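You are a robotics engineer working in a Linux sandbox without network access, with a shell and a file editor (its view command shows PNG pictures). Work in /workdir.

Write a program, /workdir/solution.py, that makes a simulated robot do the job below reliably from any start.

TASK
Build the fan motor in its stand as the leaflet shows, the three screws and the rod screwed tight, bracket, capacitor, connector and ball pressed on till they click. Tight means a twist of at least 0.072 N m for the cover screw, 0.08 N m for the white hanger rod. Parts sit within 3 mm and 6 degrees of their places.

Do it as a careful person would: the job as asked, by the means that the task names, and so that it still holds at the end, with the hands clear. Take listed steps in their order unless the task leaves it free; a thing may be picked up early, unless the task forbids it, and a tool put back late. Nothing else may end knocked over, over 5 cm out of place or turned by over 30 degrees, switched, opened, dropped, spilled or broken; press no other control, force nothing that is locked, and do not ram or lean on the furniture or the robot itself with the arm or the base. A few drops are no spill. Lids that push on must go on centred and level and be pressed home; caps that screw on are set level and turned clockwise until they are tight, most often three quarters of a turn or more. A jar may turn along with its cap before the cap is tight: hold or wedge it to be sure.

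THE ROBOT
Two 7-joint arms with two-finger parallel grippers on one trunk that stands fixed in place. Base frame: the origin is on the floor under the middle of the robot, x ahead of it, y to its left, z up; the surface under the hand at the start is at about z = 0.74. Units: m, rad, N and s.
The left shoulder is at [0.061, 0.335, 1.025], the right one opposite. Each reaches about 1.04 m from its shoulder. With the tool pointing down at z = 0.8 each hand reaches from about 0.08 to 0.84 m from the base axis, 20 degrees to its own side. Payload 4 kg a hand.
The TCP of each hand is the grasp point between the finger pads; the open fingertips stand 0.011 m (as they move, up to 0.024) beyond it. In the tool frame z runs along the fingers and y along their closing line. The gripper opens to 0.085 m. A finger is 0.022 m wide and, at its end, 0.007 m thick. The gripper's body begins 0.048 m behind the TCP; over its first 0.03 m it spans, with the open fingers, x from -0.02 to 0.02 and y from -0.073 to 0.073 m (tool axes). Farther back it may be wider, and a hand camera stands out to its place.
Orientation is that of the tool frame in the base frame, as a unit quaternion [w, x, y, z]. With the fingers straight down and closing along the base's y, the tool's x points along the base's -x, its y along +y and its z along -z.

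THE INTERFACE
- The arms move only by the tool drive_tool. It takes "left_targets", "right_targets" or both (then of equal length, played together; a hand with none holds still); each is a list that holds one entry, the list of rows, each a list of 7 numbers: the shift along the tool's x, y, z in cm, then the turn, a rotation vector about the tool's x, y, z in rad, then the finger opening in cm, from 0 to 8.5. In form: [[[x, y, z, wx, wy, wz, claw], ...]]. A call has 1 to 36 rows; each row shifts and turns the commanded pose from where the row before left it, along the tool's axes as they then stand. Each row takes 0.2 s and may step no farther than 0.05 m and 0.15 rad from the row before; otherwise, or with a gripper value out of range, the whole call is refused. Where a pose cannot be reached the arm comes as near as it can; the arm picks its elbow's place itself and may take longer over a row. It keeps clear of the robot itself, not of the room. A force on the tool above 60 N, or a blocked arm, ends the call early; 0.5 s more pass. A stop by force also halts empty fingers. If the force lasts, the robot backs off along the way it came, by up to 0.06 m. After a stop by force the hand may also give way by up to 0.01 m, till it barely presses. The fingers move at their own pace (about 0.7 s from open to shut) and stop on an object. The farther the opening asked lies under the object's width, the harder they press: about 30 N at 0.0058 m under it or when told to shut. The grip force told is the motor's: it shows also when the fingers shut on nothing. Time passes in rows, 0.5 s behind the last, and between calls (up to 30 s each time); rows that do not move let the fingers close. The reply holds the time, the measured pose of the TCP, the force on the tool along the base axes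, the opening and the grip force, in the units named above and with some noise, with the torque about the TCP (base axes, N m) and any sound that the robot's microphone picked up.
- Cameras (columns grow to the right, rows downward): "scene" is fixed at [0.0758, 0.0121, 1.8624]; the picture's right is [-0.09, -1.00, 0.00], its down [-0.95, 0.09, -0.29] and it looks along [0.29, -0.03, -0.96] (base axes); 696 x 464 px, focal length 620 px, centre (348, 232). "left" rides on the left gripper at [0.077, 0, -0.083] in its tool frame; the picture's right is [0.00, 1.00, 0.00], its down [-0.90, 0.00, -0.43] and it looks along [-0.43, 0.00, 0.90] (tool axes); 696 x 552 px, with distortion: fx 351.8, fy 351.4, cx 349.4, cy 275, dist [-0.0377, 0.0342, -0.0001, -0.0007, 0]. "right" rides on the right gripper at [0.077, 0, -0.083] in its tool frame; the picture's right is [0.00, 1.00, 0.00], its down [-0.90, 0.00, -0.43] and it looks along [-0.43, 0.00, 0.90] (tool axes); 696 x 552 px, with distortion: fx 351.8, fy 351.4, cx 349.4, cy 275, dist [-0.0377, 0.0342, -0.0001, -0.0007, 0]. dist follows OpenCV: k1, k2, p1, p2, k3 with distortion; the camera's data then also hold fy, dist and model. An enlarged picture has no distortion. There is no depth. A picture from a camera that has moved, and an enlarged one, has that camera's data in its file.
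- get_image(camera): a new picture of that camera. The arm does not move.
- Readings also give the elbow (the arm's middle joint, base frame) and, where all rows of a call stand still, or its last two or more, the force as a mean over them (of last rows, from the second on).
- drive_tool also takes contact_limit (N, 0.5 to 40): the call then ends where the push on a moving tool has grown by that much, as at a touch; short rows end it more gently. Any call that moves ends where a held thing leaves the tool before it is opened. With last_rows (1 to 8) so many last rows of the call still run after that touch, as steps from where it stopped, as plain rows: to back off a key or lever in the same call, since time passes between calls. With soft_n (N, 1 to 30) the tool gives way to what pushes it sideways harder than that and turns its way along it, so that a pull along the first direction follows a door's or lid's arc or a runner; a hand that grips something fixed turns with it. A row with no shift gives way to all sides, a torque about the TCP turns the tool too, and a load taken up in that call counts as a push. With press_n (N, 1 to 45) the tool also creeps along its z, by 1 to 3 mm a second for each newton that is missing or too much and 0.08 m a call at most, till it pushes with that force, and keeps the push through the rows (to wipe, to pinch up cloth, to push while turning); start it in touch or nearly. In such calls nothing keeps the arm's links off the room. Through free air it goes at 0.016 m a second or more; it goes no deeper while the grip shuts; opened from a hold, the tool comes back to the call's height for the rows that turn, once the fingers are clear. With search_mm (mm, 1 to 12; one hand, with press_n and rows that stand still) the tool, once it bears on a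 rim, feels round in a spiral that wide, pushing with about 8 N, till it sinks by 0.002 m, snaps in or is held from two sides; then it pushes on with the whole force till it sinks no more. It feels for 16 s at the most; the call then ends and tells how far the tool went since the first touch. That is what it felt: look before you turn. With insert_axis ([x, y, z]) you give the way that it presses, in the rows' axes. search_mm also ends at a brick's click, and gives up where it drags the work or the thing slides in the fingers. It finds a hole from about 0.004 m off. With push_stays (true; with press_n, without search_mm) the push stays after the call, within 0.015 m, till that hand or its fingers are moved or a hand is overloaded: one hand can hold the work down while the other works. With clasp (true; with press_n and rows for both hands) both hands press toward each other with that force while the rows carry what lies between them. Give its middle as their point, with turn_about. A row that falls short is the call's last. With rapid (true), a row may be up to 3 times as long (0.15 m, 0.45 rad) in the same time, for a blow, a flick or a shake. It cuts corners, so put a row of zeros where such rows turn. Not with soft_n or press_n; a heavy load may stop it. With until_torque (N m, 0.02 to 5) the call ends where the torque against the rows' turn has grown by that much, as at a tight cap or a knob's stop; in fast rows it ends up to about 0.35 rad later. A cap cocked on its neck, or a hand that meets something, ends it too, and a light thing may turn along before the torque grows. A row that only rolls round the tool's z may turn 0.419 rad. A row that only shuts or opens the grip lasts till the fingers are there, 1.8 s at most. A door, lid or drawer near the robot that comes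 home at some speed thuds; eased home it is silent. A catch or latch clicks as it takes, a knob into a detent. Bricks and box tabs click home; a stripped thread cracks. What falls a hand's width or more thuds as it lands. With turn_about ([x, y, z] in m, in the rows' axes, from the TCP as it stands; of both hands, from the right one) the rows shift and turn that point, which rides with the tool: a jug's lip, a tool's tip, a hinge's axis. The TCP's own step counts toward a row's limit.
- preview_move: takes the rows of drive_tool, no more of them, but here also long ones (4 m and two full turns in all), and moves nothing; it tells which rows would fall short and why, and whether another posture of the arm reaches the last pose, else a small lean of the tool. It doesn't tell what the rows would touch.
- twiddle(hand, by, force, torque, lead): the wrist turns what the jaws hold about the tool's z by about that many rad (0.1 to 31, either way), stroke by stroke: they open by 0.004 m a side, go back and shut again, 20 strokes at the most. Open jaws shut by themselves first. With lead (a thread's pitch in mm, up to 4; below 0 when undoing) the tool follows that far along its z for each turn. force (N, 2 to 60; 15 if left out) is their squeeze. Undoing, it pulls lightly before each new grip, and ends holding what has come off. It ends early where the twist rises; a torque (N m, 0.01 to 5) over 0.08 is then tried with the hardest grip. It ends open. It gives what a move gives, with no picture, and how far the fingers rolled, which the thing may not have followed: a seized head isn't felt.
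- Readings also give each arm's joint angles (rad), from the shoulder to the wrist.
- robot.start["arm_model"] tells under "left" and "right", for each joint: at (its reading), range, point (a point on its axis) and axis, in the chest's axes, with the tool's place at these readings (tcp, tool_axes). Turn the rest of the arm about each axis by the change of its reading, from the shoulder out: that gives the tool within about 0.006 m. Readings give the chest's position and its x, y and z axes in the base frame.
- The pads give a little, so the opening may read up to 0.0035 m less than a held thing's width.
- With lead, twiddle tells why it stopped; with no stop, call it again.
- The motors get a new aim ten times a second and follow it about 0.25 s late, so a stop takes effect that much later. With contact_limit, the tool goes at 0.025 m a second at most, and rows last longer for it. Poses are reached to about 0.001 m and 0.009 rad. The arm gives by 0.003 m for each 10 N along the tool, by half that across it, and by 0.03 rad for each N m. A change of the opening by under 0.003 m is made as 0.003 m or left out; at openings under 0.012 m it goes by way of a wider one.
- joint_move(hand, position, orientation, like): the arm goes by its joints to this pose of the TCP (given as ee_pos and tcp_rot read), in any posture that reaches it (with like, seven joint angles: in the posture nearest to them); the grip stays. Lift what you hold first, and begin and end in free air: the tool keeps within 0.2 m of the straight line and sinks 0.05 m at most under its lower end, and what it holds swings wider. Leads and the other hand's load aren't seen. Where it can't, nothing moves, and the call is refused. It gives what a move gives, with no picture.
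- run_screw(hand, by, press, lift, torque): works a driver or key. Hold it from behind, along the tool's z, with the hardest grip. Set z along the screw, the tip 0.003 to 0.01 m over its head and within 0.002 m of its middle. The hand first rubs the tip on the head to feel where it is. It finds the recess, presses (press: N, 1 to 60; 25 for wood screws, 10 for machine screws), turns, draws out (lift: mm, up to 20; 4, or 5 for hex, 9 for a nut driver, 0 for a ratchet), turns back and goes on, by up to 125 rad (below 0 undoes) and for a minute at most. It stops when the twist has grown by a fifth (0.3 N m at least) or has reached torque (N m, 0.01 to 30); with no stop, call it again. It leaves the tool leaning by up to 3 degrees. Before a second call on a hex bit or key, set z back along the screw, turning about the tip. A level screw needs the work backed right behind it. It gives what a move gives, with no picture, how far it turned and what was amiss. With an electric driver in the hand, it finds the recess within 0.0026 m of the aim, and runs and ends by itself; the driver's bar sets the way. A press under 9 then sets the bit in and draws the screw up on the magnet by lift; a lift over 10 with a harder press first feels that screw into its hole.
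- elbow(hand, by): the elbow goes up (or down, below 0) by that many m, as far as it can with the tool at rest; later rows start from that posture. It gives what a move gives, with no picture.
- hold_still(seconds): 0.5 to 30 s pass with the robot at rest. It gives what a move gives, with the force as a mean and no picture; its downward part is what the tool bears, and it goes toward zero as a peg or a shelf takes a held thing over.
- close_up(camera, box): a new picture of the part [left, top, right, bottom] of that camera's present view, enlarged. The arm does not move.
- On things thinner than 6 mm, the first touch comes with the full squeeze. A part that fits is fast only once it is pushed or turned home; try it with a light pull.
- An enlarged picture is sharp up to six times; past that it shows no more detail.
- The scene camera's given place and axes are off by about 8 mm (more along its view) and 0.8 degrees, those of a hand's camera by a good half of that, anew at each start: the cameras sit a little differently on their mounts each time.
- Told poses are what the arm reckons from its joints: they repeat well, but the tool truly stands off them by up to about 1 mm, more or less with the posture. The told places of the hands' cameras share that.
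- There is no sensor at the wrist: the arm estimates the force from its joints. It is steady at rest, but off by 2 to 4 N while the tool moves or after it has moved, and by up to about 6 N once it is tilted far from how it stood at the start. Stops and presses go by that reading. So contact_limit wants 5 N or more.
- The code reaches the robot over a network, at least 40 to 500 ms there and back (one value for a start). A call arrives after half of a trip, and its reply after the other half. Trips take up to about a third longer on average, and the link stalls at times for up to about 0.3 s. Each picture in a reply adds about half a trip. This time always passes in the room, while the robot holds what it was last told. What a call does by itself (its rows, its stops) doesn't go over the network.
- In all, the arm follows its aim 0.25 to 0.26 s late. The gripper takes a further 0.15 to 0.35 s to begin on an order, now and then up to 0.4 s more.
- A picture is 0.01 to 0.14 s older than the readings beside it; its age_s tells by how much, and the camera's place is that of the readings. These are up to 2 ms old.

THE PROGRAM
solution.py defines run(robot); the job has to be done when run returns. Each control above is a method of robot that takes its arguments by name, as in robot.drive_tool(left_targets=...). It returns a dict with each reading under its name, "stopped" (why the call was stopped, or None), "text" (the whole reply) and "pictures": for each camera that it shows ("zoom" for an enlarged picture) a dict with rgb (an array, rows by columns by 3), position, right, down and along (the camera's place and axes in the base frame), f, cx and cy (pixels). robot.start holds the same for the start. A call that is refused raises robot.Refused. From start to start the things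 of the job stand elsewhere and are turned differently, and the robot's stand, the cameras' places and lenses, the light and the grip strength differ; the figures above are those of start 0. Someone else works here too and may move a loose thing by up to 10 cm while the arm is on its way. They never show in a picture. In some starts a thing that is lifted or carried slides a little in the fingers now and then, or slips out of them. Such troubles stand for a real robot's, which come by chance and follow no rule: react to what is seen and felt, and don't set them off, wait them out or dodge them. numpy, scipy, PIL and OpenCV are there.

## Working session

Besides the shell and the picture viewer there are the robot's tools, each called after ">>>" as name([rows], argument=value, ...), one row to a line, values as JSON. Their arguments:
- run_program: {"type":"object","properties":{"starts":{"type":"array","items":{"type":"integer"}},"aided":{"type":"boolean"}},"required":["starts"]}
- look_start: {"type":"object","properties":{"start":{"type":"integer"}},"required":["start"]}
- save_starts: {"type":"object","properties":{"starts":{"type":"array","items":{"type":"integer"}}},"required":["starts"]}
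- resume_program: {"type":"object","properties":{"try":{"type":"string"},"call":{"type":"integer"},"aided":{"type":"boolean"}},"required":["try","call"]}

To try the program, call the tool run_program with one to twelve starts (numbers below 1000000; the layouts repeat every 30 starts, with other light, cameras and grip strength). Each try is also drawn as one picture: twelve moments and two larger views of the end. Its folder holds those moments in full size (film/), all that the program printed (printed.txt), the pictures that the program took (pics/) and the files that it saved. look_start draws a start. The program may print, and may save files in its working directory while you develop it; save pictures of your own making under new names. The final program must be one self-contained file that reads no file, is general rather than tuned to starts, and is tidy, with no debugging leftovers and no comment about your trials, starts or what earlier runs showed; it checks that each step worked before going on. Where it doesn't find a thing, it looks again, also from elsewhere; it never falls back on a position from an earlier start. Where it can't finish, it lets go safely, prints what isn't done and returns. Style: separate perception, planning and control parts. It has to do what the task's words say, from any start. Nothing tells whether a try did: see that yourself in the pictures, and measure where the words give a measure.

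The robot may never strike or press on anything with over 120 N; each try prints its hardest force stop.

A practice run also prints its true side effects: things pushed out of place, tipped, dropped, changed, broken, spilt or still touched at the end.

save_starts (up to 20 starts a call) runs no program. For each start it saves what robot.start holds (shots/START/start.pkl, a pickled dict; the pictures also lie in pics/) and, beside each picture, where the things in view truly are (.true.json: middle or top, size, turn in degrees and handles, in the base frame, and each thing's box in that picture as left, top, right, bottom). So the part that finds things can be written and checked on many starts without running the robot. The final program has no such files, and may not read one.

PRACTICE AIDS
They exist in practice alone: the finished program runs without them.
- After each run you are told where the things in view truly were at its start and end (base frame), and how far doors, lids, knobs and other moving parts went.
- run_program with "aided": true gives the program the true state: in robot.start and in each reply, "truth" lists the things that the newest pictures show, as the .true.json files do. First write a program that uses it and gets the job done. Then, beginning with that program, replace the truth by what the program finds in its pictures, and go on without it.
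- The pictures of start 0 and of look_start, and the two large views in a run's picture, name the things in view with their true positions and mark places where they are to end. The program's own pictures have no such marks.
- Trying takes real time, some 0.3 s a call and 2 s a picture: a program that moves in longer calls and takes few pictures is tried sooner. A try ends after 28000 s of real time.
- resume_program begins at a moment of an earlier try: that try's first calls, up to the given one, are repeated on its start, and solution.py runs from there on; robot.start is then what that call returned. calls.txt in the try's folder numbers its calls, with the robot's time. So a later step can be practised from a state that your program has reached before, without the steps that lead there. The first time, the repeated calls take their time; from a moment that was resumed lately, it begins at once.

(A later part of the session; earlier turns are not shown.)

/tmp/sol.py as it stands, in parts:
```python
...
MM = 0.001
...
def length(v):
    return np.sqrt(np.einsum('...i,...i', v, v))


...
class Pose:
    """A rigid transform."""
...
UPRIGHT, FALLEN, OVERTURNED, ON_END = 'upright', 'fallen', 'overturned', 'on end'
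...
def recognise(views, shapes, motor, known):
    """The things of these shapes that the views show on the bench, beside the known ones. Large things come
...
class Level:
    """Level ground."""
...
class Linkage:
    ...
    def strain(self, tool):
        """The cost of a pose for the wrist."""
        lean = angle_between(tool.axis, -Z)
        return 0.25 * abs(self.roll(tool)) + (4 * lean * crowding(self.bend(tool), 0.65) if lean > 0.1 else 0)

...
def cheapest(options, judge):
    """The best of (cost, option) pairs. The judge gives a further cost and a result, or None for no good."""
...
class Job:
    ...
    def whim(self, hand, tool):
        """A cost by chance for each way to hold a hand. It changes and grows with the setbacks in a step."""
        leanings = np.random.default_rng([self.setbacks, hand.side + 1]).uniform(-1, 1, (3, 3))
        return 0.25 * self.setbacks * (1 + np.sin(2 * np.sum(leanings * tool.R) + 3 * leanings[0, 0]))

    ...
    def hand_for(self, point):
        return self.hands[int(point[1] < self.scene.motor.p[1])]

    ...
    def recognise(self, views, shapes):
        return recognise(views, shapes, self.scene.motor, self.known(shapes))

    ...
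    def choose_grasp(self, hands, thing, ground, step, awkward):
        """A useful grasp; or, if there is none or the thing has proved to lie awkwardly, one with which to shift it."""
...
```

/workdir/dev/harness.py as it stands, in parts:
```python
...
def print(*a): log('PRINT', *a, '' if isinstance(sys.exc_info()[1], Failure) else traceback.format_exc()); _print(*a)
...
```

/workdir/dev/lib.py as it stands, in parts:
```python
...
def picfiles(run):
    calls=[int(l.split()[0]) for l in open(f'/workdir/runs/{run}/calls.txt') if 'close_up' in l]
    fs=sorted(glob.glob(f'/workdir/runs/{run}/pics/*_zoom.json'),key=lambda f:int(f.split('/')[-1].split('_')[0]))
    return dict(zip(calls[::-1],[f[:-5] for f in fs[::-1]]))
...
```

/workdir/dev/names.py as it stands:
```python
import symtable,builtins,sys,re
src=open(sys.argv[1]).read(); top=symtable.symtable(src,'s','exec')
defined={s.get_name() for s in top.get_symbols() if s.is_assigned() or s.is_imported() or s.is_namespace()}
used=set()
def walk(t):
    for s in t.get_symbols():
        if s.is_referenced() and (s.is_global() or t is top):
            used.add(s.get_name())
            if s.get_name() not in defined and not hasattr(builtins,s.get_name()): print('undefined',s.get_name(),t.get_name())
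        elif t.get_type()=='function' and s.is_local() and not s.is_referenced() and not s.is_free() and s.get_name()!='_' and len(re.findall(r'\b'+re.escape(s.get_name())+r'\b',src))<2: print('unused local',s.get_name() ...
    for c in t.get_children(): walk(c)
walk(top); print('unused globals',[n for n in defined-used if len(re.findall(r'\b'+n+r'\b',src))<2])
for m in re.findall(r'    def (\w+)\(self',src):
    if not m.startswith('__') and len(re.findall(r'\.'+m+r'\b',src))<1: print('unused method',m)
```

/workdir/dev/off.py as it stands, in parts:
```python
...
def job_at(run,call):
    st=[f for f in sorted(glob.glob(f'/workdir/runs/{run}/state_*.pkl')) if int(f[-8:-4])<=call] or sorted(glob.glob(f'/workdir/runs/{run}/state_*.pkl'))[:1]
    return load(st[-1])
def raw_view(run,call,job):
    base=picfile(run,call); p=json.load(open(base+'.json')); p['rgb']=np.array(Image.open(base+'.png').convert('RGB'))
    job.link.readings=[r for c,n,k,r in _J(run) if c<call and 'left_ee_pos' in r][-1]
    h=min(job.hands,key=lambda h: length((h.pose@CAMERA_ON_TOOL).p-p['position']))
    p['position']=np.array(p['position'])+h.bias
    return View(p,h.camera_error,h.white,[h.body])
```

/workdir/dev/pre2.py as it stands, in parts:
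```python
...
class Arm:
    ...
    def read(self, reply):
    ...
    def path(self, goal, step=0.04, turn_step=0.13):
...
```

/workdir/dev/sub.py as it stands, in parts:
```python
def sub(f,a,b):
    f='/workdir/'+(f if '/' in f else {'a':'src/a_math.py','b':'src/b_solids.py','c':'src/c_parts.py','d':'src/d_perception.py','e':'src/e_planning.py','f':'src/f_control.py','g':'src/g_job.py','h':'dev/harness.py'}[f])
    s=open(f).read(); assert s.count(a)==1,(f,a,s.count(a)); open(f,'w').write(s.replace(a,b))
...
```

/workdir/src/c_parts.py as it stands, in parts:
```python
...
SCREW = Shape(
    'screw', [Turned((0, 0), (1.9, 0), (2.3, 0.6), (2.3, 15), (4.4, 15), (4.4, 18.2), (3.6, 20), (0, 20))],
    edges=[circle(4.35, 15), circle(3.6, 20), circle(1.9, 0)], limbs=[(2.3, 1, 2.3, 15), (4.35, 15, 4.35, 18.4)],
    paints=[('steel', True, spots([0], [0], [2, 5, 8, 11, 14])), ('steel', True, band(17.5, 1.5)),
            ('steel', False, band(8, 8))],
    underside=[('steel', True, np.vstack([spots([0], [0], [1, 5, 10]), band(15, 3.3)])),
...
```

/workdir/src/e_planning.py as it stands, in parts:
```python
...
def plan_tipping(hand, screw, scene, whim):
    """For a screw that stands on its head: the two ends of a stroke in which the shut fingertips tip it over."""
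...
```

```bash
cd /workdir; python3 - <<'E'
import sys; sys.path.insert(0,'dev')
from sub import sub, between
sub('e','''    strokes = [[tool @ Pose(Y * side * way * MM) for way in (-17, 7)] for tool in tools for side in (-1, 1)]
    stroke = cheapest([(hand.arm.strain(start) + whim(hand, start) + 20 * length(end.p - scene.motor.p), (start, end))
                       for start, end in strokes], judge)[1]
''','''    strokes = [(hand.arm.strain(tool) + whim(hand, tool), [tool @ Pose(Y * side * way * MM) for way in (-17, 7)])
               for tool in tools for side in (-1, 1)]
    stroke = cheapest(strokes, judge)[1]
''')
E
cat > /tmp/t.py <<'E'
exec(open('/workdir/dev/off.py').read())
run='044_start211'; job=job_at(run,600); sc=job.scene
sc.loose=[t for t in sc.loose if t.shape is not SCREW]
for lo,hi in (614,624),(636,658),(1171,1179),(1179,1203),(1283,1331):
    V=[raw_view(run,c,job) for c in sorted(picfiles(run)) if lo<c<=hi]
    r=job.recognise(V,[SCREW]); print(lo,hi,len(V),[(t.stance,round(float(t.quality),2),np.round(t.middle*1e3)) for t in r])
    if r and r[0].stance==OVERTURNED:
        t=r[0]; sc.loose.append(t); step=job.steps[8]
        print(job.choose_grasp(job.hands,t,Level(sc.bench),step,False),[np.round(p.p*1e3) for p in plan_tipping(job.hand_for(t.middle),t,sc,job.whim)]); sc.loose.remove(t)
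E
python3 /tmp/t.py; cat src/*.py > /tmp/sol.py; python3 dev/names.py /tmp/sol.py; awk 'length>120' /tmp/sol.py; sed -n 610,616p runs/044_start211/calls.txt; ls runs/044_start211 | head -20; sed -n '/^LOWER_COVER/,/^$/p' src/c_parts.py
```

```text
614 624 2 [('overturned', 0.65, array([383.,  64., 751.]))]
(None, 'shift') [array([396.,  54., 777.]), array([377.,  69., 777.])]
636 658 8 [('overturned', 0.56, array([382.,  65., 750.]))]
(None, 'shift') [array([396.,  54., 777.]), array([377.,  69., 777.])]
1171 1179 2 [('overturned', 0.91, array([469., 330., 759.]))]
(None, 'shift') [array([468., 313., 785.]), array([469., 337., 785.])]
1179 1203 8 [('overturned', 0.86, array([468., 330., 759.]))]
(None, 'shift') [array([468., 313., 785.]), array([468., 337., 785.])]
1283 1331 18 [('overturned', 0.68, array([468., 329., 759.]))]
(None, 'shift') [array([468., 312., 785.]), array([468., 336., 785.])]
unused globals ['run']
610 1377.7 s close_up
611 1381.0 s drive_tool
612 1382.6 s drive_tool
613 1384.4 s drive_tool
614 1386.0 s drive_tool
615 1388.2 s hold_still
616 1389.4 s drive_tool
calls.txt
film
film.png
joints.pkl
log.txt
ov
pics
printed.txt
rec.pkl
solution.py
state_0072.pkl
state_0105.pkl
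state_0138.pkl
state_0171.pkl
state_0211.pkl
state_0250.pkl
state_0283.pkl
state_0434.pkl
state_0589.pkl
LOWER_COVER = Shape(
    'lower cover',
    [Turned((0, -29), (68, -29), (68, 0), (63.1, 0), (63.1, -7), (55, -7), (44, -24), (22, -24), (22, -16),
            (18.7, -16), (18.7, -24), (0, -24)), Block((-95, 95), (-95, 95), (-41, -29))] + ears(-29, 0),
    edges=[circle(68, 0), circle(63.1, 0), ear_edges(2.06, 0)],
    paints=[('light', True, band(0, 65.5)), ('light', True, band(-24, 10, 33)), ('light', False, band(-29, 92))],
    turns=3, lies=[Pose(Z * RIM_HEIGHT)])
```

```bash
cd /workdir && ls dev | head -60 && wc -l src/*.py && cat dev/mk.sh
```

```text
ana0.py
arm1.py
arm2.py
base0.py
cal.pkl
cal0.py
cal1.py
cal2.py
cal3.py
calL.pkl
calR.pkl
close.py
col.py
dry.py
ev.py
exset.py
final_039.py
final_042.py
geo.py
harness.py
jl.py
kin.py
last.py
lg
lib.py
m.py
mech.py
mk.sh
names.py
off.py
ov.py
plain.py
pre2.py
prof.py
prof2.py
rad.py
raw.py
rect.py
resurvey.py
scenes
scr.py
show.py
src_044
stand.py
sub.py
surv.py
t_collect.py
x_creep.py
x_head.py
x_head2.py
x_tight.py
x_tumble.py
x_twid.py
x_twist.py
   130 src/a_math.py
   215 src/b_solids.py
   181 src/c_parts.py
   550 src/d_perception.py
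   703 src/e_planning.py
   200 src/f_control.py
   790 src/g_job.py
  2769 total
#!/bin/bash
# usage: mk.sh ['python options']
cd /workdir; cat src/*.py > /tmp/sol.py; python3 - "$1" <<'P'
import sys
open('/workdir/solution.py','w').write(open('/tmp/sol.py').read()+open('/workdir/dev/harness.py').read().replace('#OPTIONS',sys.argv[1]))
P
python3 -m pyflakes solution.py 2>/dev/null | head; python3 -c "import ast;ast.parse(open('/workdir/solution.py').read())"
```

```bash
cd /workdir && cat dev/harness.py && tail -30 runs/044_start211/printed.txt
```

```text
# ---------------- development harness (not part of the final program) ----------------
import pickle, time, traceback, os, glob
np.set_printoptions(precision=1, suppress=True, linewidth=200)
DEV = dict(skip=[], until=None)
#OPTIONS
class Spy:
    def __init__(s, robot): s.r = robot; s.start = robot.start; s.Refused = robot.Refused; s.truth = None; s.calls = 0; s.clock = robot.start.get('clock', 0); s.hist = []
    def __getattr__(s, n):
        def f(**k):
            s.calls += 1
            r = getattr(s.r, n)(**k)
            if r.get('truth'): s.truth = r['truth']['things'] if isinstance(r['truth'], dict) else r['truth']
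            s.clock = r.get('clock', s.clock)
            if n != 'close_up': pickle.dump((s.calls, n, k, {x: y for x, y in r.items() if x.startswith(('left', 'right'))}), JOINTS); JOINTS.flush()
            extra = [l for l in r['text'].split('\n') if l.startswith('heard')]
            if r.get('stopped') and 'as much as was asked' not in r['stopped']: extra.append(r['stopped'][:170])
            if n == 'twiddle': extra += [l for l in r['text'].split('\n') if l.startswith(('fingers rolled', 'strokes', 'stopped'))]
            if n == 'elbow': extra.append('elbow')
            if extra: log('!!', n, extra)
            return r
        return f
SPY = None; LOG = open('log.txt', 'w'); PICS = []
def log(*a):
    LOG.write('%4d %5.0f ' % (SPY.calls, SPY.clock) + ' '.join(('%.2f' % x if isinstance(x, (float, np.floating)) else str(x)) for x in a) + '\n'); LOG.flush()
class V(np.ndarray):
    def __str__(s): return '(' + ' '.join('%.1f' % x for x in np.ravel(s)) + ')'
    __format__ = lambda s, f: str(s)
def mm(p): return np.round(np.asarray(p) * 1e3, 1).view(V)
def deg(p): return 'tilt %.1f yaw %.1f' % (p.tilt / DEG, p.yaw / DEG)
REC = open('rec.pkl', 'wb'); JOINTS = open('joints.pkl', 'wb')
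def overlay(tag, view, *things):
    pickle.dump(dict(tag=tag, at=SPY.calls, call=view.call, camera=(view.camera.p, view.camera.R), white=view.white, things=[(s.name, p.p, p.R) for s, p in things], blinds=[(t.shape.name, t.pose.p, t.pose.R, getattr(t.shape, 'opening', 0)) for t in view.blinds], truth=SPY.truth), REC); REC.flush()
    im = np.ascontiguousarray(view.rgb[:, :, ::-1]).astype(np.uint8)
    for (shape, pose), col in zip(things, [(0, 0, 255), (0, 255, 0), (255, 0, 0)] * 9):
        for u in view.project(view.outline(shape, pose)[0]): cv2.circle(im, (int(np.clip(u[0], -999, 2999) * 16), int(np.clip(u[1], -999, 2999) * 16)), 14, col, -1, cv2.LINE_AA, 4)
    cv2.putText(im, '%d %s' % (SPY.calls, tag), (4, 24), 0, 0.8, (0, 255, 255), 2)
    os.makedirs('ov', exist_ok=True); PICS.append(0); cv2.imwrite('ov/%04d_%03d_%s.jpg' % (SPY.calls, len(PICS), tag.replace(' ', '_')), im)
def truth_of(thing):
    key = thing.shape.name.split()[-1]
    c = [o for o in SPY.truth or [] if key in o['name']]
    if not c: return ''
    o = min(c, key=lambda o: np.linalg.norm(np.array(o['centre']) - thing.middle))
    return 'truth d%s t%s y%s' % (mm(thing.middle - o['centre']), o['tilt'], o['yaw'])
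def after(owner, name, hook):
    d = owner if isinstance(owner, dict) else None
    old = d[name] if d else getattr(owner, name)
    def new(*a, **k):
        r = old(*a, **k)
        try: hook(r, *a, **k)
        except Exception: log('hook', name, traceback.format_exc()[-300:])
        return r
    d.__setitem__(name, new) if d else setattr(owner, name, new)
G = globals(); LAST = {}
after(G, 'gripper_shape', lambda r, o: setattr(r, 'opening', o))
after(Job, 'look_twice', lambda r, *a: LAST.update(views=r))
def _cal(r, job, hand): log('calibrated', hand.name, mm(hand.camera_error.p), mm(turn_vector(hand.camera_error.R)), 'motor', mm(job.scene.motor.p), deg(job.scene.motor), 'bias', mm(hand.bias), 'miss', LAST['miss'] * 1e3, 'n', LAST['n'], 'white', hand.white * 100)
after(G, 'calibrate', lambda r, v, *a: LAST.update(miss=r[2], n=len(v)))
after(Job, 'calibrate', _cal)
def _rec(r, views, shapes, *a):
    log('recognised', len(r), 'of', len(shapes), ' '.join('%s %.2f %d,%d;' % (t.shape.name, t.quality, *(t.middle[:2] * 1e3)) for t in r))
    if len(r) < len(shapes) or len(shapes) < 3:
        for v in views[:8]: v.explain([]); overlay('survey', v, *[(t.shape, t.pose) for t in r])
after(G, 'recognise', _rec)
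def _ex(r, job, hand, thing):
    log('examined', hand.name, thing.shape.name, 'q', r[0].quality, mm(r[0].middle), deg(r[0].pose), 'moved', mm(r[0].middle - thing.middle), truth_of(r[0]))
    for v in LAST['views']: overlay('examine', v, (thing.shape, r[0].pose))
after(Job, 'examine', _ex)
def _cg(r, job, hands, thing, *a):
    g = r[0]
    if not g: return log('no grasp')
    c = thing.footing.inv() @ g.tool
    log('grasp', r[1], g.hand.name, 'in footing', mm(c.p), 'lean %.0f' % (angle_between(c.axis, -Z) / DEG), 'tilt %.0f' % (angle_between(g.tool.axis, -Z) / DEG), 'roll %.0f' % (g.hand.arm.roll(g.tool) / DEG), 'open', mm(g.opening))
after(Job, 'choose_grasp', _cg)
def _fit(r, shape, pose, views, reach=0, leeway=None, axes=None):
    if sys._getframe(2).f_code.co_name == 'pick':
        log('hover', mm(r.p - pose.p), 'edge', views[0].edge_score(shape, r)[0]); overlay('hover', views[0], (shape, r))
    if sys._getframe(2).f_code.co_name == 'fitted' and sys._getframe(3).f_code.co_name == 'inspect': LAST['seen'] = r
import sys
after(G, 'fit', _fit)
after(Job, 'pick', lambda r, job, g, t: log('picked', 'opening', mm(g.hand.opening), 'in hand', mm(g.hand.load.pose.p), 'grip', float(g.hand.reading('gripper_force'))))
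after(Job, 'sink', lambda r, job, h, d: log('  sank', h.name, 'left', mm(r), 'at', mm(h.pose.p), 'F', h.reading('force')))
after(Hand, 'picture', lambda r, *a: setattr(r, 'call', SPY.calls))
def _mv(r, h, *a, **k):
    if DEV.get('moves'): log('    moved', h.name, mm(h.aim.p), 'res', mm(h.pose.p - h.aim.p), mm(turn_vector(h.pose.R @ h.aim.R.T)))
after(Hand, 'move', _mv); after(Hand, 'feel', _mv); after(Hand, 'swing_to', _mv)
def _hp(r, thing, tool, views):
    LAST['hviews'] = views; LAST['hedges'] = [round(float(v.edge_score(thing.shape, r)[0]), 2) for v in views]
after(G, 'held_pose', _hp)
_regard = Job.regard
def regard(job, hand):
    old = hand.load.pose; before = hand.carried; r = _regard(job, hand); new = hand.load.pose; s = LAST['spot']; V = LAST['hviews']
    log('  regard', hand.load.shape.name, 'shift', mm(new @ hand.load.shape.middle - old @ hand.load.shape.middle), 'turn %.1f' % (turn_vector(new.R @ old.R.T)[1] / DEG), 'edges', LAST['hedges'],
        'spot', mm((s.middle - before.middle) @ hand.pose.R), (turn_vector(s.pose.R @ before.pose.R.T) @ hand.pose.R / DEG).view(globals()['V']), 'q', float(s.quality),
        'eye %s' % ('%.0f' % (wrap(bearing_of(V[1].camera.p - before.middle) - lean_and_bearing(hand.pose)[1]) / DEG) if len(V) > 1 else None), truth_of(hand.carried))
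    for v in V: overlay('regard', v, (hand.load.shape, hand.carried.pose)); 
    pickle.dump(dict(tag='held', at=SPY.calls, tool=(hand.pose.p, hand.pose.R), before=(before.shape.name, before.pose.p, before.pose.R)), REC)
    return r
Job.regard = regard
_rem = Job.remeasure
def remeasure(job, name, views, *a, **k):
    old = job.scene.built[name]; _rem(job, name, views, *a, **k); new = job.scene.built[name]
    if sys._getframe(1).f_code.co_name != 'inspect': log('  remeasured', name, mm(new.pose.p - old.pose.p), deg(new.pose), 'edges', [round(float(v.edge_score(new.shape, new.pose)[0]), 2) for v in views])
    for v in views: overlay('mate ' + name, v, (new.shape, new.pose))
Job.remeasure = remeasure
def _spot(r, shape, guess, views, *a):
    LAST['spot'] = r
    if sys._getframe(2).f_code.co_name == 'held_pose': return
    log('  spotted', mm(r.pose.p - guess.p), turn_vector(r.pose.R @ guess.R.T) / DEG, [round(float(v.edge_score(shape, r.pose)[0]), 2) for v in views], truth_of(r))
    for v in views: overlay('spot', v, (shape, r.pose))
after(G, 'spot', _spot)
after(Job, 'lower', lambda r, *a: log('  over seat', mm(r)))
after(Job, 'lay_down', lambda r, job, *a: log('laid down', mm(job.scene.loose[-1].middle), deg(job.scene.loose[-1].pose)))
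after(Hand, 'follow', lambda r, h, g, *a: r or log('  MISSED aim', h.name, mm(g.p), mm(h.pose.p - g.p), h.reading('joint angles')))
after(Hand, 'push', lambda r, h, f, s=(): log('  pushed', f, len(s) and (mm(s[1]), mm(s[-1])), mm(h.pose.p), 'F', h.reading('force'), h.link.snapped))
after(Job, 'gauge', lambda r, job, step, *a: log('  gauged', mm(r)))
def peek(h):
    if not DEV.get('peek'): return ''
    h.picture(h.pose @ (Z * 0.024), 0.03); c = [o for o in SPY.truth or [] if o['name'] in ('cover screw', 'white hanger rod')]
    return [(o['centre'], o['yaw']) for o in c if length(np.array(o['centre'][:2]) - h.pose.p[:2]) < 0.015]
after(Hand, 'twiddle', lambda r, h, *a: log('  twiddled', r, a, mm(h.pose.p), 'bearing %.0f' % (lean_and_bearing(h.pose)[1] / DEG), mm(h.opening), peek(h)))
after(Job, 'nip_screw', lambda r, job, h, *a: log('  nipped', r, peek(h)))
def _lk(r, s, a, b): log('  likeness', float(r)); overlay('head', a, (SCREW, s)); overlay('head', b)
after(G, 'likeness', _lk)
after(Job, 'wind_screw', lambda r, job, h, t, f, l, turns: log('  wound', turns, 'first %.0f last %.0f' % (f / DEG, l / DEG), peek(h)))
after(Job, 'drag', lambda r, job, *a: log('dragged', mm(job.scene.loose[-1].middle)))
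after(Hand, 'swing_to', lambda r, h, *a: log('  swung', h.name, mm(h.pose.p), h.reading('joint angles')))
after(Job, 'pass_over', lambda r, *a: log('passed; in hand', mm(r.load.pose.p), 'opening', mm(r.opening)))
def _ins(r, job, step):
    t = job.scene.built[step.name]; V = LAST['views']; s = fit(step.shape, t.pose, V, 2 * MM); e = lambda p: [round(float(v.edge_score(step.shape, p)[0]), 2) for v in V]
    log('inspect', step.name, 'miss', mm(t.pose.p - seat_of(step, job.scene).p), e(t.pose), 'free', mm(s.p - t.pose.p), 'tilt %.1f' % (s.tilt / DEG), e(s), 'yaw %.1f' % (t.pose.yaw / DEG), truth_of(t))
after(Job, 'inspect', _ins)
def _ma(r, shape, pose, views, *a):
    if shape is SHAFT: log('shaft', mm(r.p - pose.p), [round(float(v.edge_score(shape, r)[0]), 2) for v in views]); [overlay('shaft', v, (shape, r)) for v in views]
after(G, 'moved_aside', _ma)
_print = print
def print(*a): log('PRINT', *a, '' if isinstance(sys.exc_info()[1], Failure) else traceback.format_exc()); _print(*a)
SHAPES = {s.name: s for s in list(G.values()) if isinstance(s, Shape)}
def freeze(job):
    th = lambda t: (t.shape.name, t.pose.p, t.pose.R, t.quality)
    sc = job.scene
    return dict(motor=(sc.motor.p, sc.motor.R), loose=[th(t) for t in sc.loose], fixtures=[th(t) for t in sc.fixtures], built={k: th(t) for k, t in sc.built.items()},
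                hands=[(h.bias, h.camera_error.p, h.camera_error.R, h.white, h.aim.p, h.aim.R, h.claw) for h in job.hands], calls=SPY.calls, start={k: (v if k != 'pictures' else {n: dict(p, rgb=p['rgb'][:, :, :1] * 0) for n, p in v.items()}) for k, v in SPY.start.items()}, readings={k: v for k, v in job.link.readings.items() if k != 'pictures'})
def thaw(job, d):
    th = lambda x: Thing(SHAPES[x[0]], Pose(x[1], x[2]), x[3]); sc = job.scene
    job.note_motor(Pose(*d['motor'])); sc.loose = [th(x) for x in d['loose']]; sc.fixtures = [th(x) for x in d['fixtures']]; sc.built = {k: th(x) for k, x in d['built'].items()}
    job.link.readings = d['readings']
    for h, x in zip(job.hands, d['hands']): h.bias = x[0]; h.camera_error = Pose(x[1], x[2]); h.white = x[3]; h.aim = Pose(x[4], x[5]); h.claw = x[6]
    if abs(NOW['clock'] - d['readings']['clock']) > 2:
        job.link.readings = NOW
        for h in job.hands: h.aim = h.pose; h.claw = h.opening
_work, _set_up, _run = Job.work, Job.set_up, run
STATE = None
def work(job, step):
    if STATE and step.name in STATE['built']: return
    if DEV['until'] == step.name: raise KeyboardInterrupt
    if job.setbacks: return _work(job, step)
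    pickle.dump(freeze(job), open('state_%04d.pkl' % SPY.calls, 'wb'))
    log('=====', step.name, 'cpu %.0f' % time.process_time(), time.strftime('%H:%M'))
    return _work(job, step)
def set_up(job):
    if STATE: thaw(job, STATE); DEV.get('test', lambda job: 0)(job)
    else: _set_up(job)
Job.work, Job.set_up = work, set_up
def run(robot):
    global SPY, STATE, NOW
    SPY = Spy(robot); NOW = robot.start
    if robot.start.get('clock', 0) > 1:
        best = None
        for f in glob.glob('/workdir/runs/*_start%s/state_*.pkl' % os.getcwd().split('start')[-1].split('_')[0]):
            d = pickle.load(open(f, 'rb')); e = abs(d['readings']['clock'] - robot.start['clock']) + 1e4 * (d['readings']['clock'] > robot.start['clock'] + 2) + 1e6 * (DEV.get('run', '') not in f) + 1e1 * np.abs(np.array(d['readings']['left_ee_pos']) - robot.start['left_ee_pos']).max()
            if best is None or e < best[0]: best = (e, f, d)
        STATE = best[2]; SPY.start = STATE['start']; SPY.calls = STATE['calls']; log('resumed', best[:2])
    try: _run(SPY)
    except KeyboardInterrupt: pass
    except Exception: log(traceback.format_exc()); _print(traceback.format_exc()[-600:])
    log('end cpu %.0f' % time.process_time())
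screw 3: the left hand was stopped: stopped in row 4 (left hand): the held thing left the tool; the commanded pose is now the measured one
screw 3: the screw was not where it had been seen
screw 3: the screw was not where it had been seen
screw 3: the screw was not where it had been seen
screw 3: the screw was not where it had been seen
screw 3: the screw was not where it had been seen
screw 3: the screw was not where it had been seen
screw 3: the screw was not where it had been seen
screw 3: the screw was not where it had been seen
screw 3: the fingers missed the screw
screw 3: the fingers missed the screw
screw 3: the left hand was stopped: stopped in row 6 (left hand): the held thing left the tool; the commanded pose is now the measured one
screw 3: the screw was not where it had been seen
screw 3: the screw was not where it had been seen
screw 3: the fingers missed the screw
screw 3: the fingers missed the screw
giving up at the screw 3; not done: screw 3, collar, bracket, capacitor, connector, rod, bell, ball
```

```bash
cd /workdir && dev/mk.sh "DEV['until']='collar'; DEV['run']='044'" && python3 dev/names.py solution.py | tail -3; sed -n '600,625p' runs/044_start211/calls.txt | cut -c1-140
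```

```text
undefined NOW thaw
unused globals []
600 1361.2 s drive_tool
601 1365.8 s drive_tool
602 1368.7 s drive_tool
603 1369.0 s close_up
604 1370.4 s drive_tool
605 1371.8 s drive_tool
606 1372.0 s close_up
607 1375.0 s drive_tool
608 1376.0 s drive_tool
609 1377.4 s drive_tool
610 1377.7 s close_up
611 1381.0 s drive_tool
612 1382.6 s drive_tool
613 1384.4 s drive_tool
614 1386.0 s drive_tool
615 1388.2 s hold_still
616 1389.4 s drive_tool
617 1391.8 s drive_tool
618 1396.0 s drive_tool
619 1399.6 s drive_tool
620 1401.0 s drive_tool
621 1401.3 s close_up
622 1402.5 s drive_tool
623 1405.0 s drive_tool
624 1405.3 s close_up
625 1409.0 s drive_tool
```

>>> resume_program(try="044_start211", call=615, aided=true)

```text
start 211: the program ran to its end; ended at 1945 s after 240 calls; force stops 0; side effects: none; picture: runs/045_start211/film.png
truly, at the start (base frame, m): ball bearing middle [0.438, 0.313, 0.753], turned -90.0 degrees; rotor ring middle [0.503, 0.533, 0.755], turned -90.0 degrees; wound stator middle [0.653, 0.533, 0.802], turned -90.0 degrees; brass spacer middle [0.389, 0.513, 0.745], turned -25.0 degrees; ball bearing middle [0.438, 0.383, 0.753], turned -90.0 degrees; upper motor cover middle [0.617, 0.368, 0.766], turned -90.0 degrees; black collar middle [0.421, -0.185, 0.757], turned 21.0 degrees; white bell cover middle [0.663, -0.028, 0.783], turned -90.0 degrees; cover screw middle [0.458, -0.17, 0.752], turned -155.0 degrees; cover screw middle [0.43, 0.029, 0.751], turned -38.0 degrees; cover screw middle [0.446, -0.231, 0.752], turned -151.0 degrees; clip bracket middle [0.563, -0.018, 0.755], turned -90.0 degrees; black box capacitor middle [0.563, -0.098, 0.761], turned -90.0 degrees; blue connector middle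 [0.503, -0.251, 0.757], turned 15.0 degrees; white hanger rod middle [0.678, -0.133, 0.807], turned -90.0 degrees; black hanger ball middle [0.562, -0.222, 0.759], turned 50.0 degrees
truly, at the end (base frame, m): ball bearing middle [0.568, 0.157, 0.763], turned -30.0 degrees; rotor ring middle [0.568, 0.157, 0.781], turned -50.0 degrees; wound stator middle [0.567, 0.157, 0.812], turned -47.0 degrees; brass spacer middle [0.568, 0.157, 0.798], turned 35.0 degrees; ball bearing middle [0.568, 0.157, 0.808], turned -49.0 degrees; upper motor cover middle [0.577, 0.157, 0.799], turned -90.0 degrees; white bell cover middle [0.664, -0.028, 0.783], turned -90.0 degrees; cover screw middle [0.529, 0.089, 0.786], turned -114.0 degrees; cover screw middle [0.646, 0.157, 0.786], turned 45.0 degrees; clip bracket middle [0.563, -0.018, 0.755], turned -90.0 degrees; black box capacitor middle [0.563, -0.098, 0.761], turned -90.0 degrees; blue connector middle [0.503, -0.25, 0.757], turned 15.0 degrees; white hanger rod middle [0.678, -0.133, 0.807], turned -90.0 degrees; black hanger ball middle [0.562, -0.221, 0.759], turned 50.0 degrees; lower motor cover middle [0.577, 0.157, 0.766], turned -90.0 degrees; motor stand middle [0.568, 0.157, 0.759], turned -90.0 degrees
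screw 3: the screw was not where it had been seen
screw 3: the left hand was stopped: stopped in row 5 (left hand): the held thing left the tool; the commanded pose is now the measured one
```

```bash
cd /workdir && cut -c1-220 runs/045_start211/log.txt | head -120
```

```text
 589  1388 resumed (np.float64(54.24700000000004), '/workdir/runs/044_start211/state_0589.pkl')
 589  1388 ===== screw 3 cpu 2 10:44
 603  1412 recognised 1 of 1 screw 0.80 383,64;
 603  1412 PRINT screw 3: the screw was not where it had been seen 
 609  1421 recognised 0 of 0 
 609  1421 examined right screw q 0.70 (382.3 63.9 750.5) tilt 180.0 yaw 1.4 moved (-0.9 -0.2 -0.0) truth d(-0.7 0.9 0.5) t180 y174.0
 609  1421 no grasp
 613  1432   sank right left -0.10 at (397.3 56.6 777.2) F [ 1.8  0.8 -0.1]
 621  1443 recognised 0 of 0 
 621  1443 examined right screw q 0.66 (367.2 73.3 743.8) tilt 81.0 yaw -34.4 moved (-4.1 4.5 -6.7) truth d(-0.8 0.3 0.8) t81 y-94.0
 621  1443 grasp shift left in footing (15.0 0.0 24.7) lean 0 tilt 0 roll 5 open 22.80
 629  1461 recognised 0 of 0 
 629  1461 examined left screw q 0.72 (367.1 74.0 743.8) tilt 81.0 yaw -34.8 moved (-0.1 0.7 0.0) truth d(-0.9 1.0 0.8) t81 y-94.0
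 629  1461 grasp shift left in footing (15.0 0.0 24.7) lean 0 tilt 0 roll 5 open 22.80
 632  1470 !! elbow ['elbow']
 634  1471 hover (-0.0 -0.5 -0.0) edge 0.54
 636  1476   sank left left 1.70 at (379.8 65.3 763.9) F [-3.6  1.6  6. ]
 638  1480 picked opening 8.80 in hand (-25.9 -0.0 23.0) grip 30.90
 642  1488   sank left left 11.00 at (472.0 328.0 772.2) F [-3.3  1.6 -0.4]
 644  1492 laid down (455.9 327.9 750.9) tilt 81.2 yaw 0.1
 650  1499 recognised 0 of 0 
 650  1499 examined left screw q 0.74 (456.6 328.2 751.8) tilt 81.0 yaw 0.6 moved (0.6 0.3 0.9) truth d(-0.4 0.2 0.8) t81 y-59.0
 650  1499 grasp pass left in footing (-13.0 -0.0 24.6) lean 0 tilt 0 roll 1 open 19.00
 654  1507 hover (0.3 0.7 -0.0) edge 0.38
 656  1512   sank left left 1.90 at (443.0 328.1 772.0) F [-3.8  0.2  3.3]
 658  1516 !! drive_tool ['stopped in row 5 (left hand): the held thing left the tool; the commanded pose is now the measured one']
 658  1516 PRINT screw 3: the left hand was stopped: stopped in row 5 (left hand): the held thing left the tool; the commanded pose is now the measured one 
 666  1526 recognised 1 of 1 screw 0.79 457,328;
 672  1535 recognised 0 of 0 
 672  1535 examined left screw q 0.72 (456.9 328.8 751.8) tilt 81.0 yaw -0.1 moved (-0.2 0.3 -0.0) truth d(-1.1 0.8 0.8) t81 y-60.0
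 672  1535 grasp shift left in footing (15.0 0.0 24.7) lean 0 tilt 0 roll 0 open 22.80
 676  1542 hover (0.4 -0.1 -0.0) edge 0.49
 677  1546   sank left left 1.60 at (471.7 328.9 771.8) F [-3.9 -0.7  6.3]
 679  1550 picked opening 8.80 in hand (-25.2 0.0 23.0) grip 31.40
 682  1555   sank left left 10.90 at (487.8 327.8 772.1) F [-2.3 -1.4  0.8]
 684  1559 laid down (472.5 327.8 750.7) tilt 81.0 yaw -0.1
 690  1567 recognised 0 of 0 
 690  1567 examined left screw q 0.73 (472.3 329.0 751.8) tilt 81.0 yaw 1.7 moved (-0.1 1.2 1.1) truth d(-0.7 1.0 0.8) t81 y-57.0
 690  1567 grasp pass left in footing (-13.0 0.0 24.6) lean 0 tilt 0 roll 2 open 19.00
 694  1574 hover (0.9 0.4 0.0) edge 0.44
 695  1578   sank left left 1.90 at (459.2 328.6 772.0) F [-3.9 -0.7  6. ]
 697  1582 picked opening 4.00 in hand (2.5 0.0 22.9) grip 26.90
 700  1592 !! elbow ['elbow']
 705  1599   spotted (0.1 1.0 1.0) [ 0.7 -2.5 -2.1] [0.53, 0.51] truth d(-0.8 0.8 -0.0) t42 y-96.0
 714  1618 passed; in hand (-0.1 0.0 35.9) opening 8.80
 717  1626 !! elbow ['elbow']
 724  1640   regard screw shift (0.4 0.0 0.0) turn -0.0 edges [0.63, 0.47] spot (0.0 0.1 0.1) (0.5 -3.1 -0.0) q 0.61 eye -157 truth d(-1.2 0.5 0.7) t3 y156.0
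 724  1640   remeasured upper cover (0.9 -0.5 -0.0) tilt 0.0 yaw -0.6 edges [0.51]
 727  1646   sank right left 22.50 at (527.6 90.9 827.2) F [0.8 0.8 0.4]
 727  1646   over seat 14.50
 734  1661   regard screw shift (-0.0 -0.2 0.0) turn 0.0 edges [0.65, 0.53] spot (0.1 -0.2 -0.3) (0.1 -3.3 -0.0) q 0.58 eye -177 truth d(-0.9 0.1 0.5) t3 y155.0
 734  1661   remeasured upper cover (-0.0 0.1 -0.0) tilt 0.0 yaw -0.6 edges [0.52]
 737  1667   sank right left 12.10 at (527.5 90.6 816.8) F [-0.1  0.7 -0.4]
 737  1667   over seat 4.10
 744  1680   sank right left 11.90 at (528.0 90.8 824.5) F [-0.4  1.5  0.6]
 745  1682   gauged 3.90
 749  1692 !! elbow ['elbow']
 752  1696   sank right left 0.10 at (532.8 87.4 818.9) F [1.1 1.2 0.7]
 754  1704 !! elbow ['elbow']
 756  1715 !! elbow ['elbow']
 758  1725 !! elbow ['elbow']
 760  1735 !! elbow ['elbow']
 762  1745 !! elbow ['elbow']
 764  1755 !! elbow ['elbow']
 766  1765 !! elbow ['elbow']
 768  1775 !! elbow ['elbow']
 770  1786 !! elbow ['elbow']
 772  1795 !! elbow ['elbow']
 774  1805 !! elbow ['elbow']
 776  1815 !! elbow ['elbow']
 778  1825 !! elbow ['elbow']
 779  1826   wound 6.32 first 149 last -31 
 785  1837   sank right left 1.10 at (527.7 86.4 816.4) F [0.9 0.4 1.8]
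 788  1843   nipped True 
 791  1846   likeness 0.99
 794  1852   sank right left 1.00 at (527.3 86.5 816.3) F [0.2 1.  1.6]
 797  1862   nipped True 
 801  1869   sank right left 0.90 at (527.0 86.6 816.2) F [-0.3  1.   2.3]
 804  1880   nipped True 
 808  1886   sank right left 1.00 at (527.0 86.6 816.3) F [-0.6 -0.9  2.3]
 811  1897   nipped True 
 815  1904   sank right left 1.00 at (527.5 86.4 816.3) F [ 1.  -1.4  2.5]
 818  1914   nipped True 
 820  1918   sank right left 1.00 at (527.7 90.0 816.5) F [-0.5  0.2  4.1]
 821  1930 !! twiddle ['the twist at the wrist rose to the torque asked for', 'fingers rolled: 0.035', 'strokes: 2', 'stopped: the twist at the wrist rose to the torque asked for']
 821  1930   twiddled True (0.35, 0.09) (528.5 89.3 816.7) bearing 60 15.60 
 828  1944   sank right left 7.30 at (527.4 90.2 819.9) F [0.6 0.9 0.4]
 829  1945   gauged -0.70
 829  1945 end cpu 16
```

```bash
cd /workdir && cat src/*.py > solution.py && cp solution.py dev/final_046.py && python3 dev/names.py solution.py; diff dev/final_042.py solution.py; awk 'length>120' solution.py | wc -l; grep -n -i -E "open\(|pickle|truth|trial|start [0-9]|debug" solution.py | head
```

```text
unused globals ['run']
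420c420,422
<     lies=[lying(Y, 81, 3.3, 10), Pose()], cues=(0.35, 2.5))
---
>     underside=[('steel', True, np.vstack([spots([0], [0], [1, 5, 10]), band(15, 3.3)])),
>                ('steel', False, band(17, 8.5))],
>     lies=[lying(Y, 81, 3.3, 10), Pose(), lying(X, 180, 10, 10)], cues=(0.35, 2.5))
949,952c951,956
<     """Whether a thing may well be where it seems to be. Many a speck looks like a standing screw, but
<     a screw does not land on its tip."""
<     if thing.shape is SCREW and thing.stance == UPRIGHT:
<         if not any(other.shape is STRIP and other.distance(thing.pose.p) < 5 * MM for other in others):
---
>     """Whether a thing may well be where it seems to be. Many a speck looks like a standing screw, but a screw
>     stands on its tip only in the strip, and on its head only elsewhere, and that seldom."""
>     if thing.shape is SCREW and thing.stance != FALLEN:
>         foot = min(thing.pose.p, thing.pose @ (2 * SCREW.middle), key=lambda end: end[2])
>         in_strip = any(other.shape is STRIP and other.distance(foot) < 5 * MM for other in others)
>         if in_strip != (thing.stance == UPRIGHT) or not (in_strip or thing.quality > FAIR_QUALITY):
1392c1396
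< # Holds for a part that lies upside down, to be passed to the other hand.
---
> # Holds for a part that lies upside down, to be passed to the other hand. A screw has to be tipped over first.
1393a1398
>     SCREW: [],
1497a1503,1522
> def plan_tipping(hand, screw, scene, whim):
>     """For a screw that stands on its head: the two ends of a stroke in which the shut fingertips tip it over."""
>     others = scene.near(screw.middle, 0.2, but=screw)
> 
>     def judge(stroke):
>         gap = room(np.vstack([gripper(tool, 0).skin for tool in stroke]), others, 0.03)
>         if gap < MM or not hand.arm.reaches(*stroke, stroke[0].shifted(Z * 0.035)):
>             return None
>         return crowding(gap, 0.03), stroke
> 
>     tools = [pointing_down(screw.middle + Z * (3 * MM + finger_length(0)), hand.arm.azimuth(screw.middle) + roll)
>              for roll in np.arange(-90, 91, 15) * DEG]
>     strokes = [(hand.arm.strain(tool) + whim(hand, tool), [tool @ Pose(Y * side * way * MM) for way in (-17, 7)])
>                for tool in tools for side in (-1, 1)]
>     stroke = cheapest(strokes, judge)[1]
>     if not stroke:
>         raise Failure('there is no room to tip the screw over')
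>     return stroke
> 
> 
1962a1988
> SCREW_TWIST = 0.072     # N m
2233c2259
<                 self.drag(hand, thing, ground)
---
>                 self.dislodge(hand, thing, ground)
2270c2296
<         elif thing.shape is SCREW and overhangs(thing, ground):
---
>         elif thing.stance == FALLEN and overhangs(thing, ground):
2288a2315,2323
>     def dislodge(self, hand, thing, ground):
>         """Moves a thing that offers no hold with the shut fingertips."""
>         hand.set_claw(0)
>         on_its_head = thing.shape is SCREW and thing.stance == OVERTURNED
>         way = self.tip_over(hand, thing) if on_its_head else self.drag(hand, thing, ground)
>         hand.move(hand.aim.shifted(Z * 0.035))
>         self.scene.loose.remove(thing)
>         self.scene.loose.append(Thing(thing.shape, thing.pose.shifted(way / 2)))
> 
2290c2325
<         """Draws a thing out from between its neighbours, under the fingertips."""
---
>         """Draws a thing out from between its neighbours, under the fingertips. Gives the way that they went."""
2292d2326
<         hand.set_claw(0)
2296,2298c2330,2338
<         hand.move(hand.aim.shifted(Z * 0.035))
<         self.scene.loose.remove(thing)
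<         self.scene.loose.append(Thing(thing.shape, thing.pose.shifted(way / 2)))
---
>         return way
> 
>     def tip_over(self, hand, screw):
>         """Lays a screw that stands on its head on its side. Gives the way that the fingertips went."""
>         start, end = plan_tipping(hand, screw, self.scene, self.whim)
>         self.travel(hand, start.shifted(Z * 0.035))
>         self.sink(hand, start)
>         hand.feel(end)
>         return end.p - start.p
2544c2584
<         """Turns a screw till the pads slip round its head, which takes more twist than is asked for."""
---
>         """Turns a screw till its head stands still in the slipping pads, and then makes sure of its twist."""
2557,2559c2597,2602
<             held = self.nip_screw(hand, functools.partial(screw_tool, screw, 0.6 * offset), middle)
<             if held and likeness(screw, before, look()) > 0.9 and self.gauge(step) < 1.2 * MM:
<                 return
---
>             nip = functools.partial(self.nip_screw, hand, functools.partial(screw_tool, screw, 0.6 * offset), middle)
>             if nip(8) and likeness(screw, before, look()) > 0.9:
>                 for _ in range(4):
>                     nip(32)
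>                 if self.try_screw(hand, screw, middle) and self.gauge(step) < 1.2 * MM:
>                     return
2579,2581c2622,2624
<     def nip_screw(self, hand, tool_at, middle):
<         """An eighth of a turn with a deep grip. Tells whether the pads kept hold of the head."""
<         stroke = [tool_at(middle + angle, -0.5 * MM) for angle in np.linspace(0.4, -0.4, 9)]
---
>     def nip_screw(self, hand, tool_at, middle, rows):
>         """An eighth of a turn with a deep grip, in so many rows. Tells whether the pads kept hold of the head."""
>         stroke = [tool_at(middle + angle, -0.5 * MM) for angle in np.linspace(0.4, -0.4, rows + 1)]
2588a2632,2644
> 
>     def try_screw(self, hand, screw, middle):
>         """Tells whether a screw stands up to the twist that is asked for; to more, if the pads can give more."""
>         tool = screw_tool(screw, 0, middle + 0.17, -0.3 * MM)
>         for share in 1.25, 1.12, 1.04, 1.01:
>             hand.move(tool.shifted(Z * 0.015))
>             self.sink(hand, tool)
>             firm = hand.twiddle(0.35, share * SCREW_TWIST)
>             hand.set_claw(16 * MM)
>             hand.move(hand.aim.shifted(Z * 0.015))
>             if firm:
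>                 return True
>         return False
0
756:            trials = []
761:                    trials.append((score.max(), pose.shifted(nudges[score.argmax()])))
762:            found.append(max(trials, key=lambda trial: trial[0])[1])
817:    shifts, trials = cube(reach), []
822:        trials.append(Thing(shape, pose, evidence(shape, pose, views) - 0.06 * bool(trials)))
823:    return finest(trials)
855:                   key=lambda trial: trial.quality + 0.04 * (trial is seen))
859:                   key=lambda trial: trial.quality + 0.1 * (trial is seen))
871:    trials = []
876:        trials.append((scores.max(), pose.shifted(shifts[scores.argmax()])))
```

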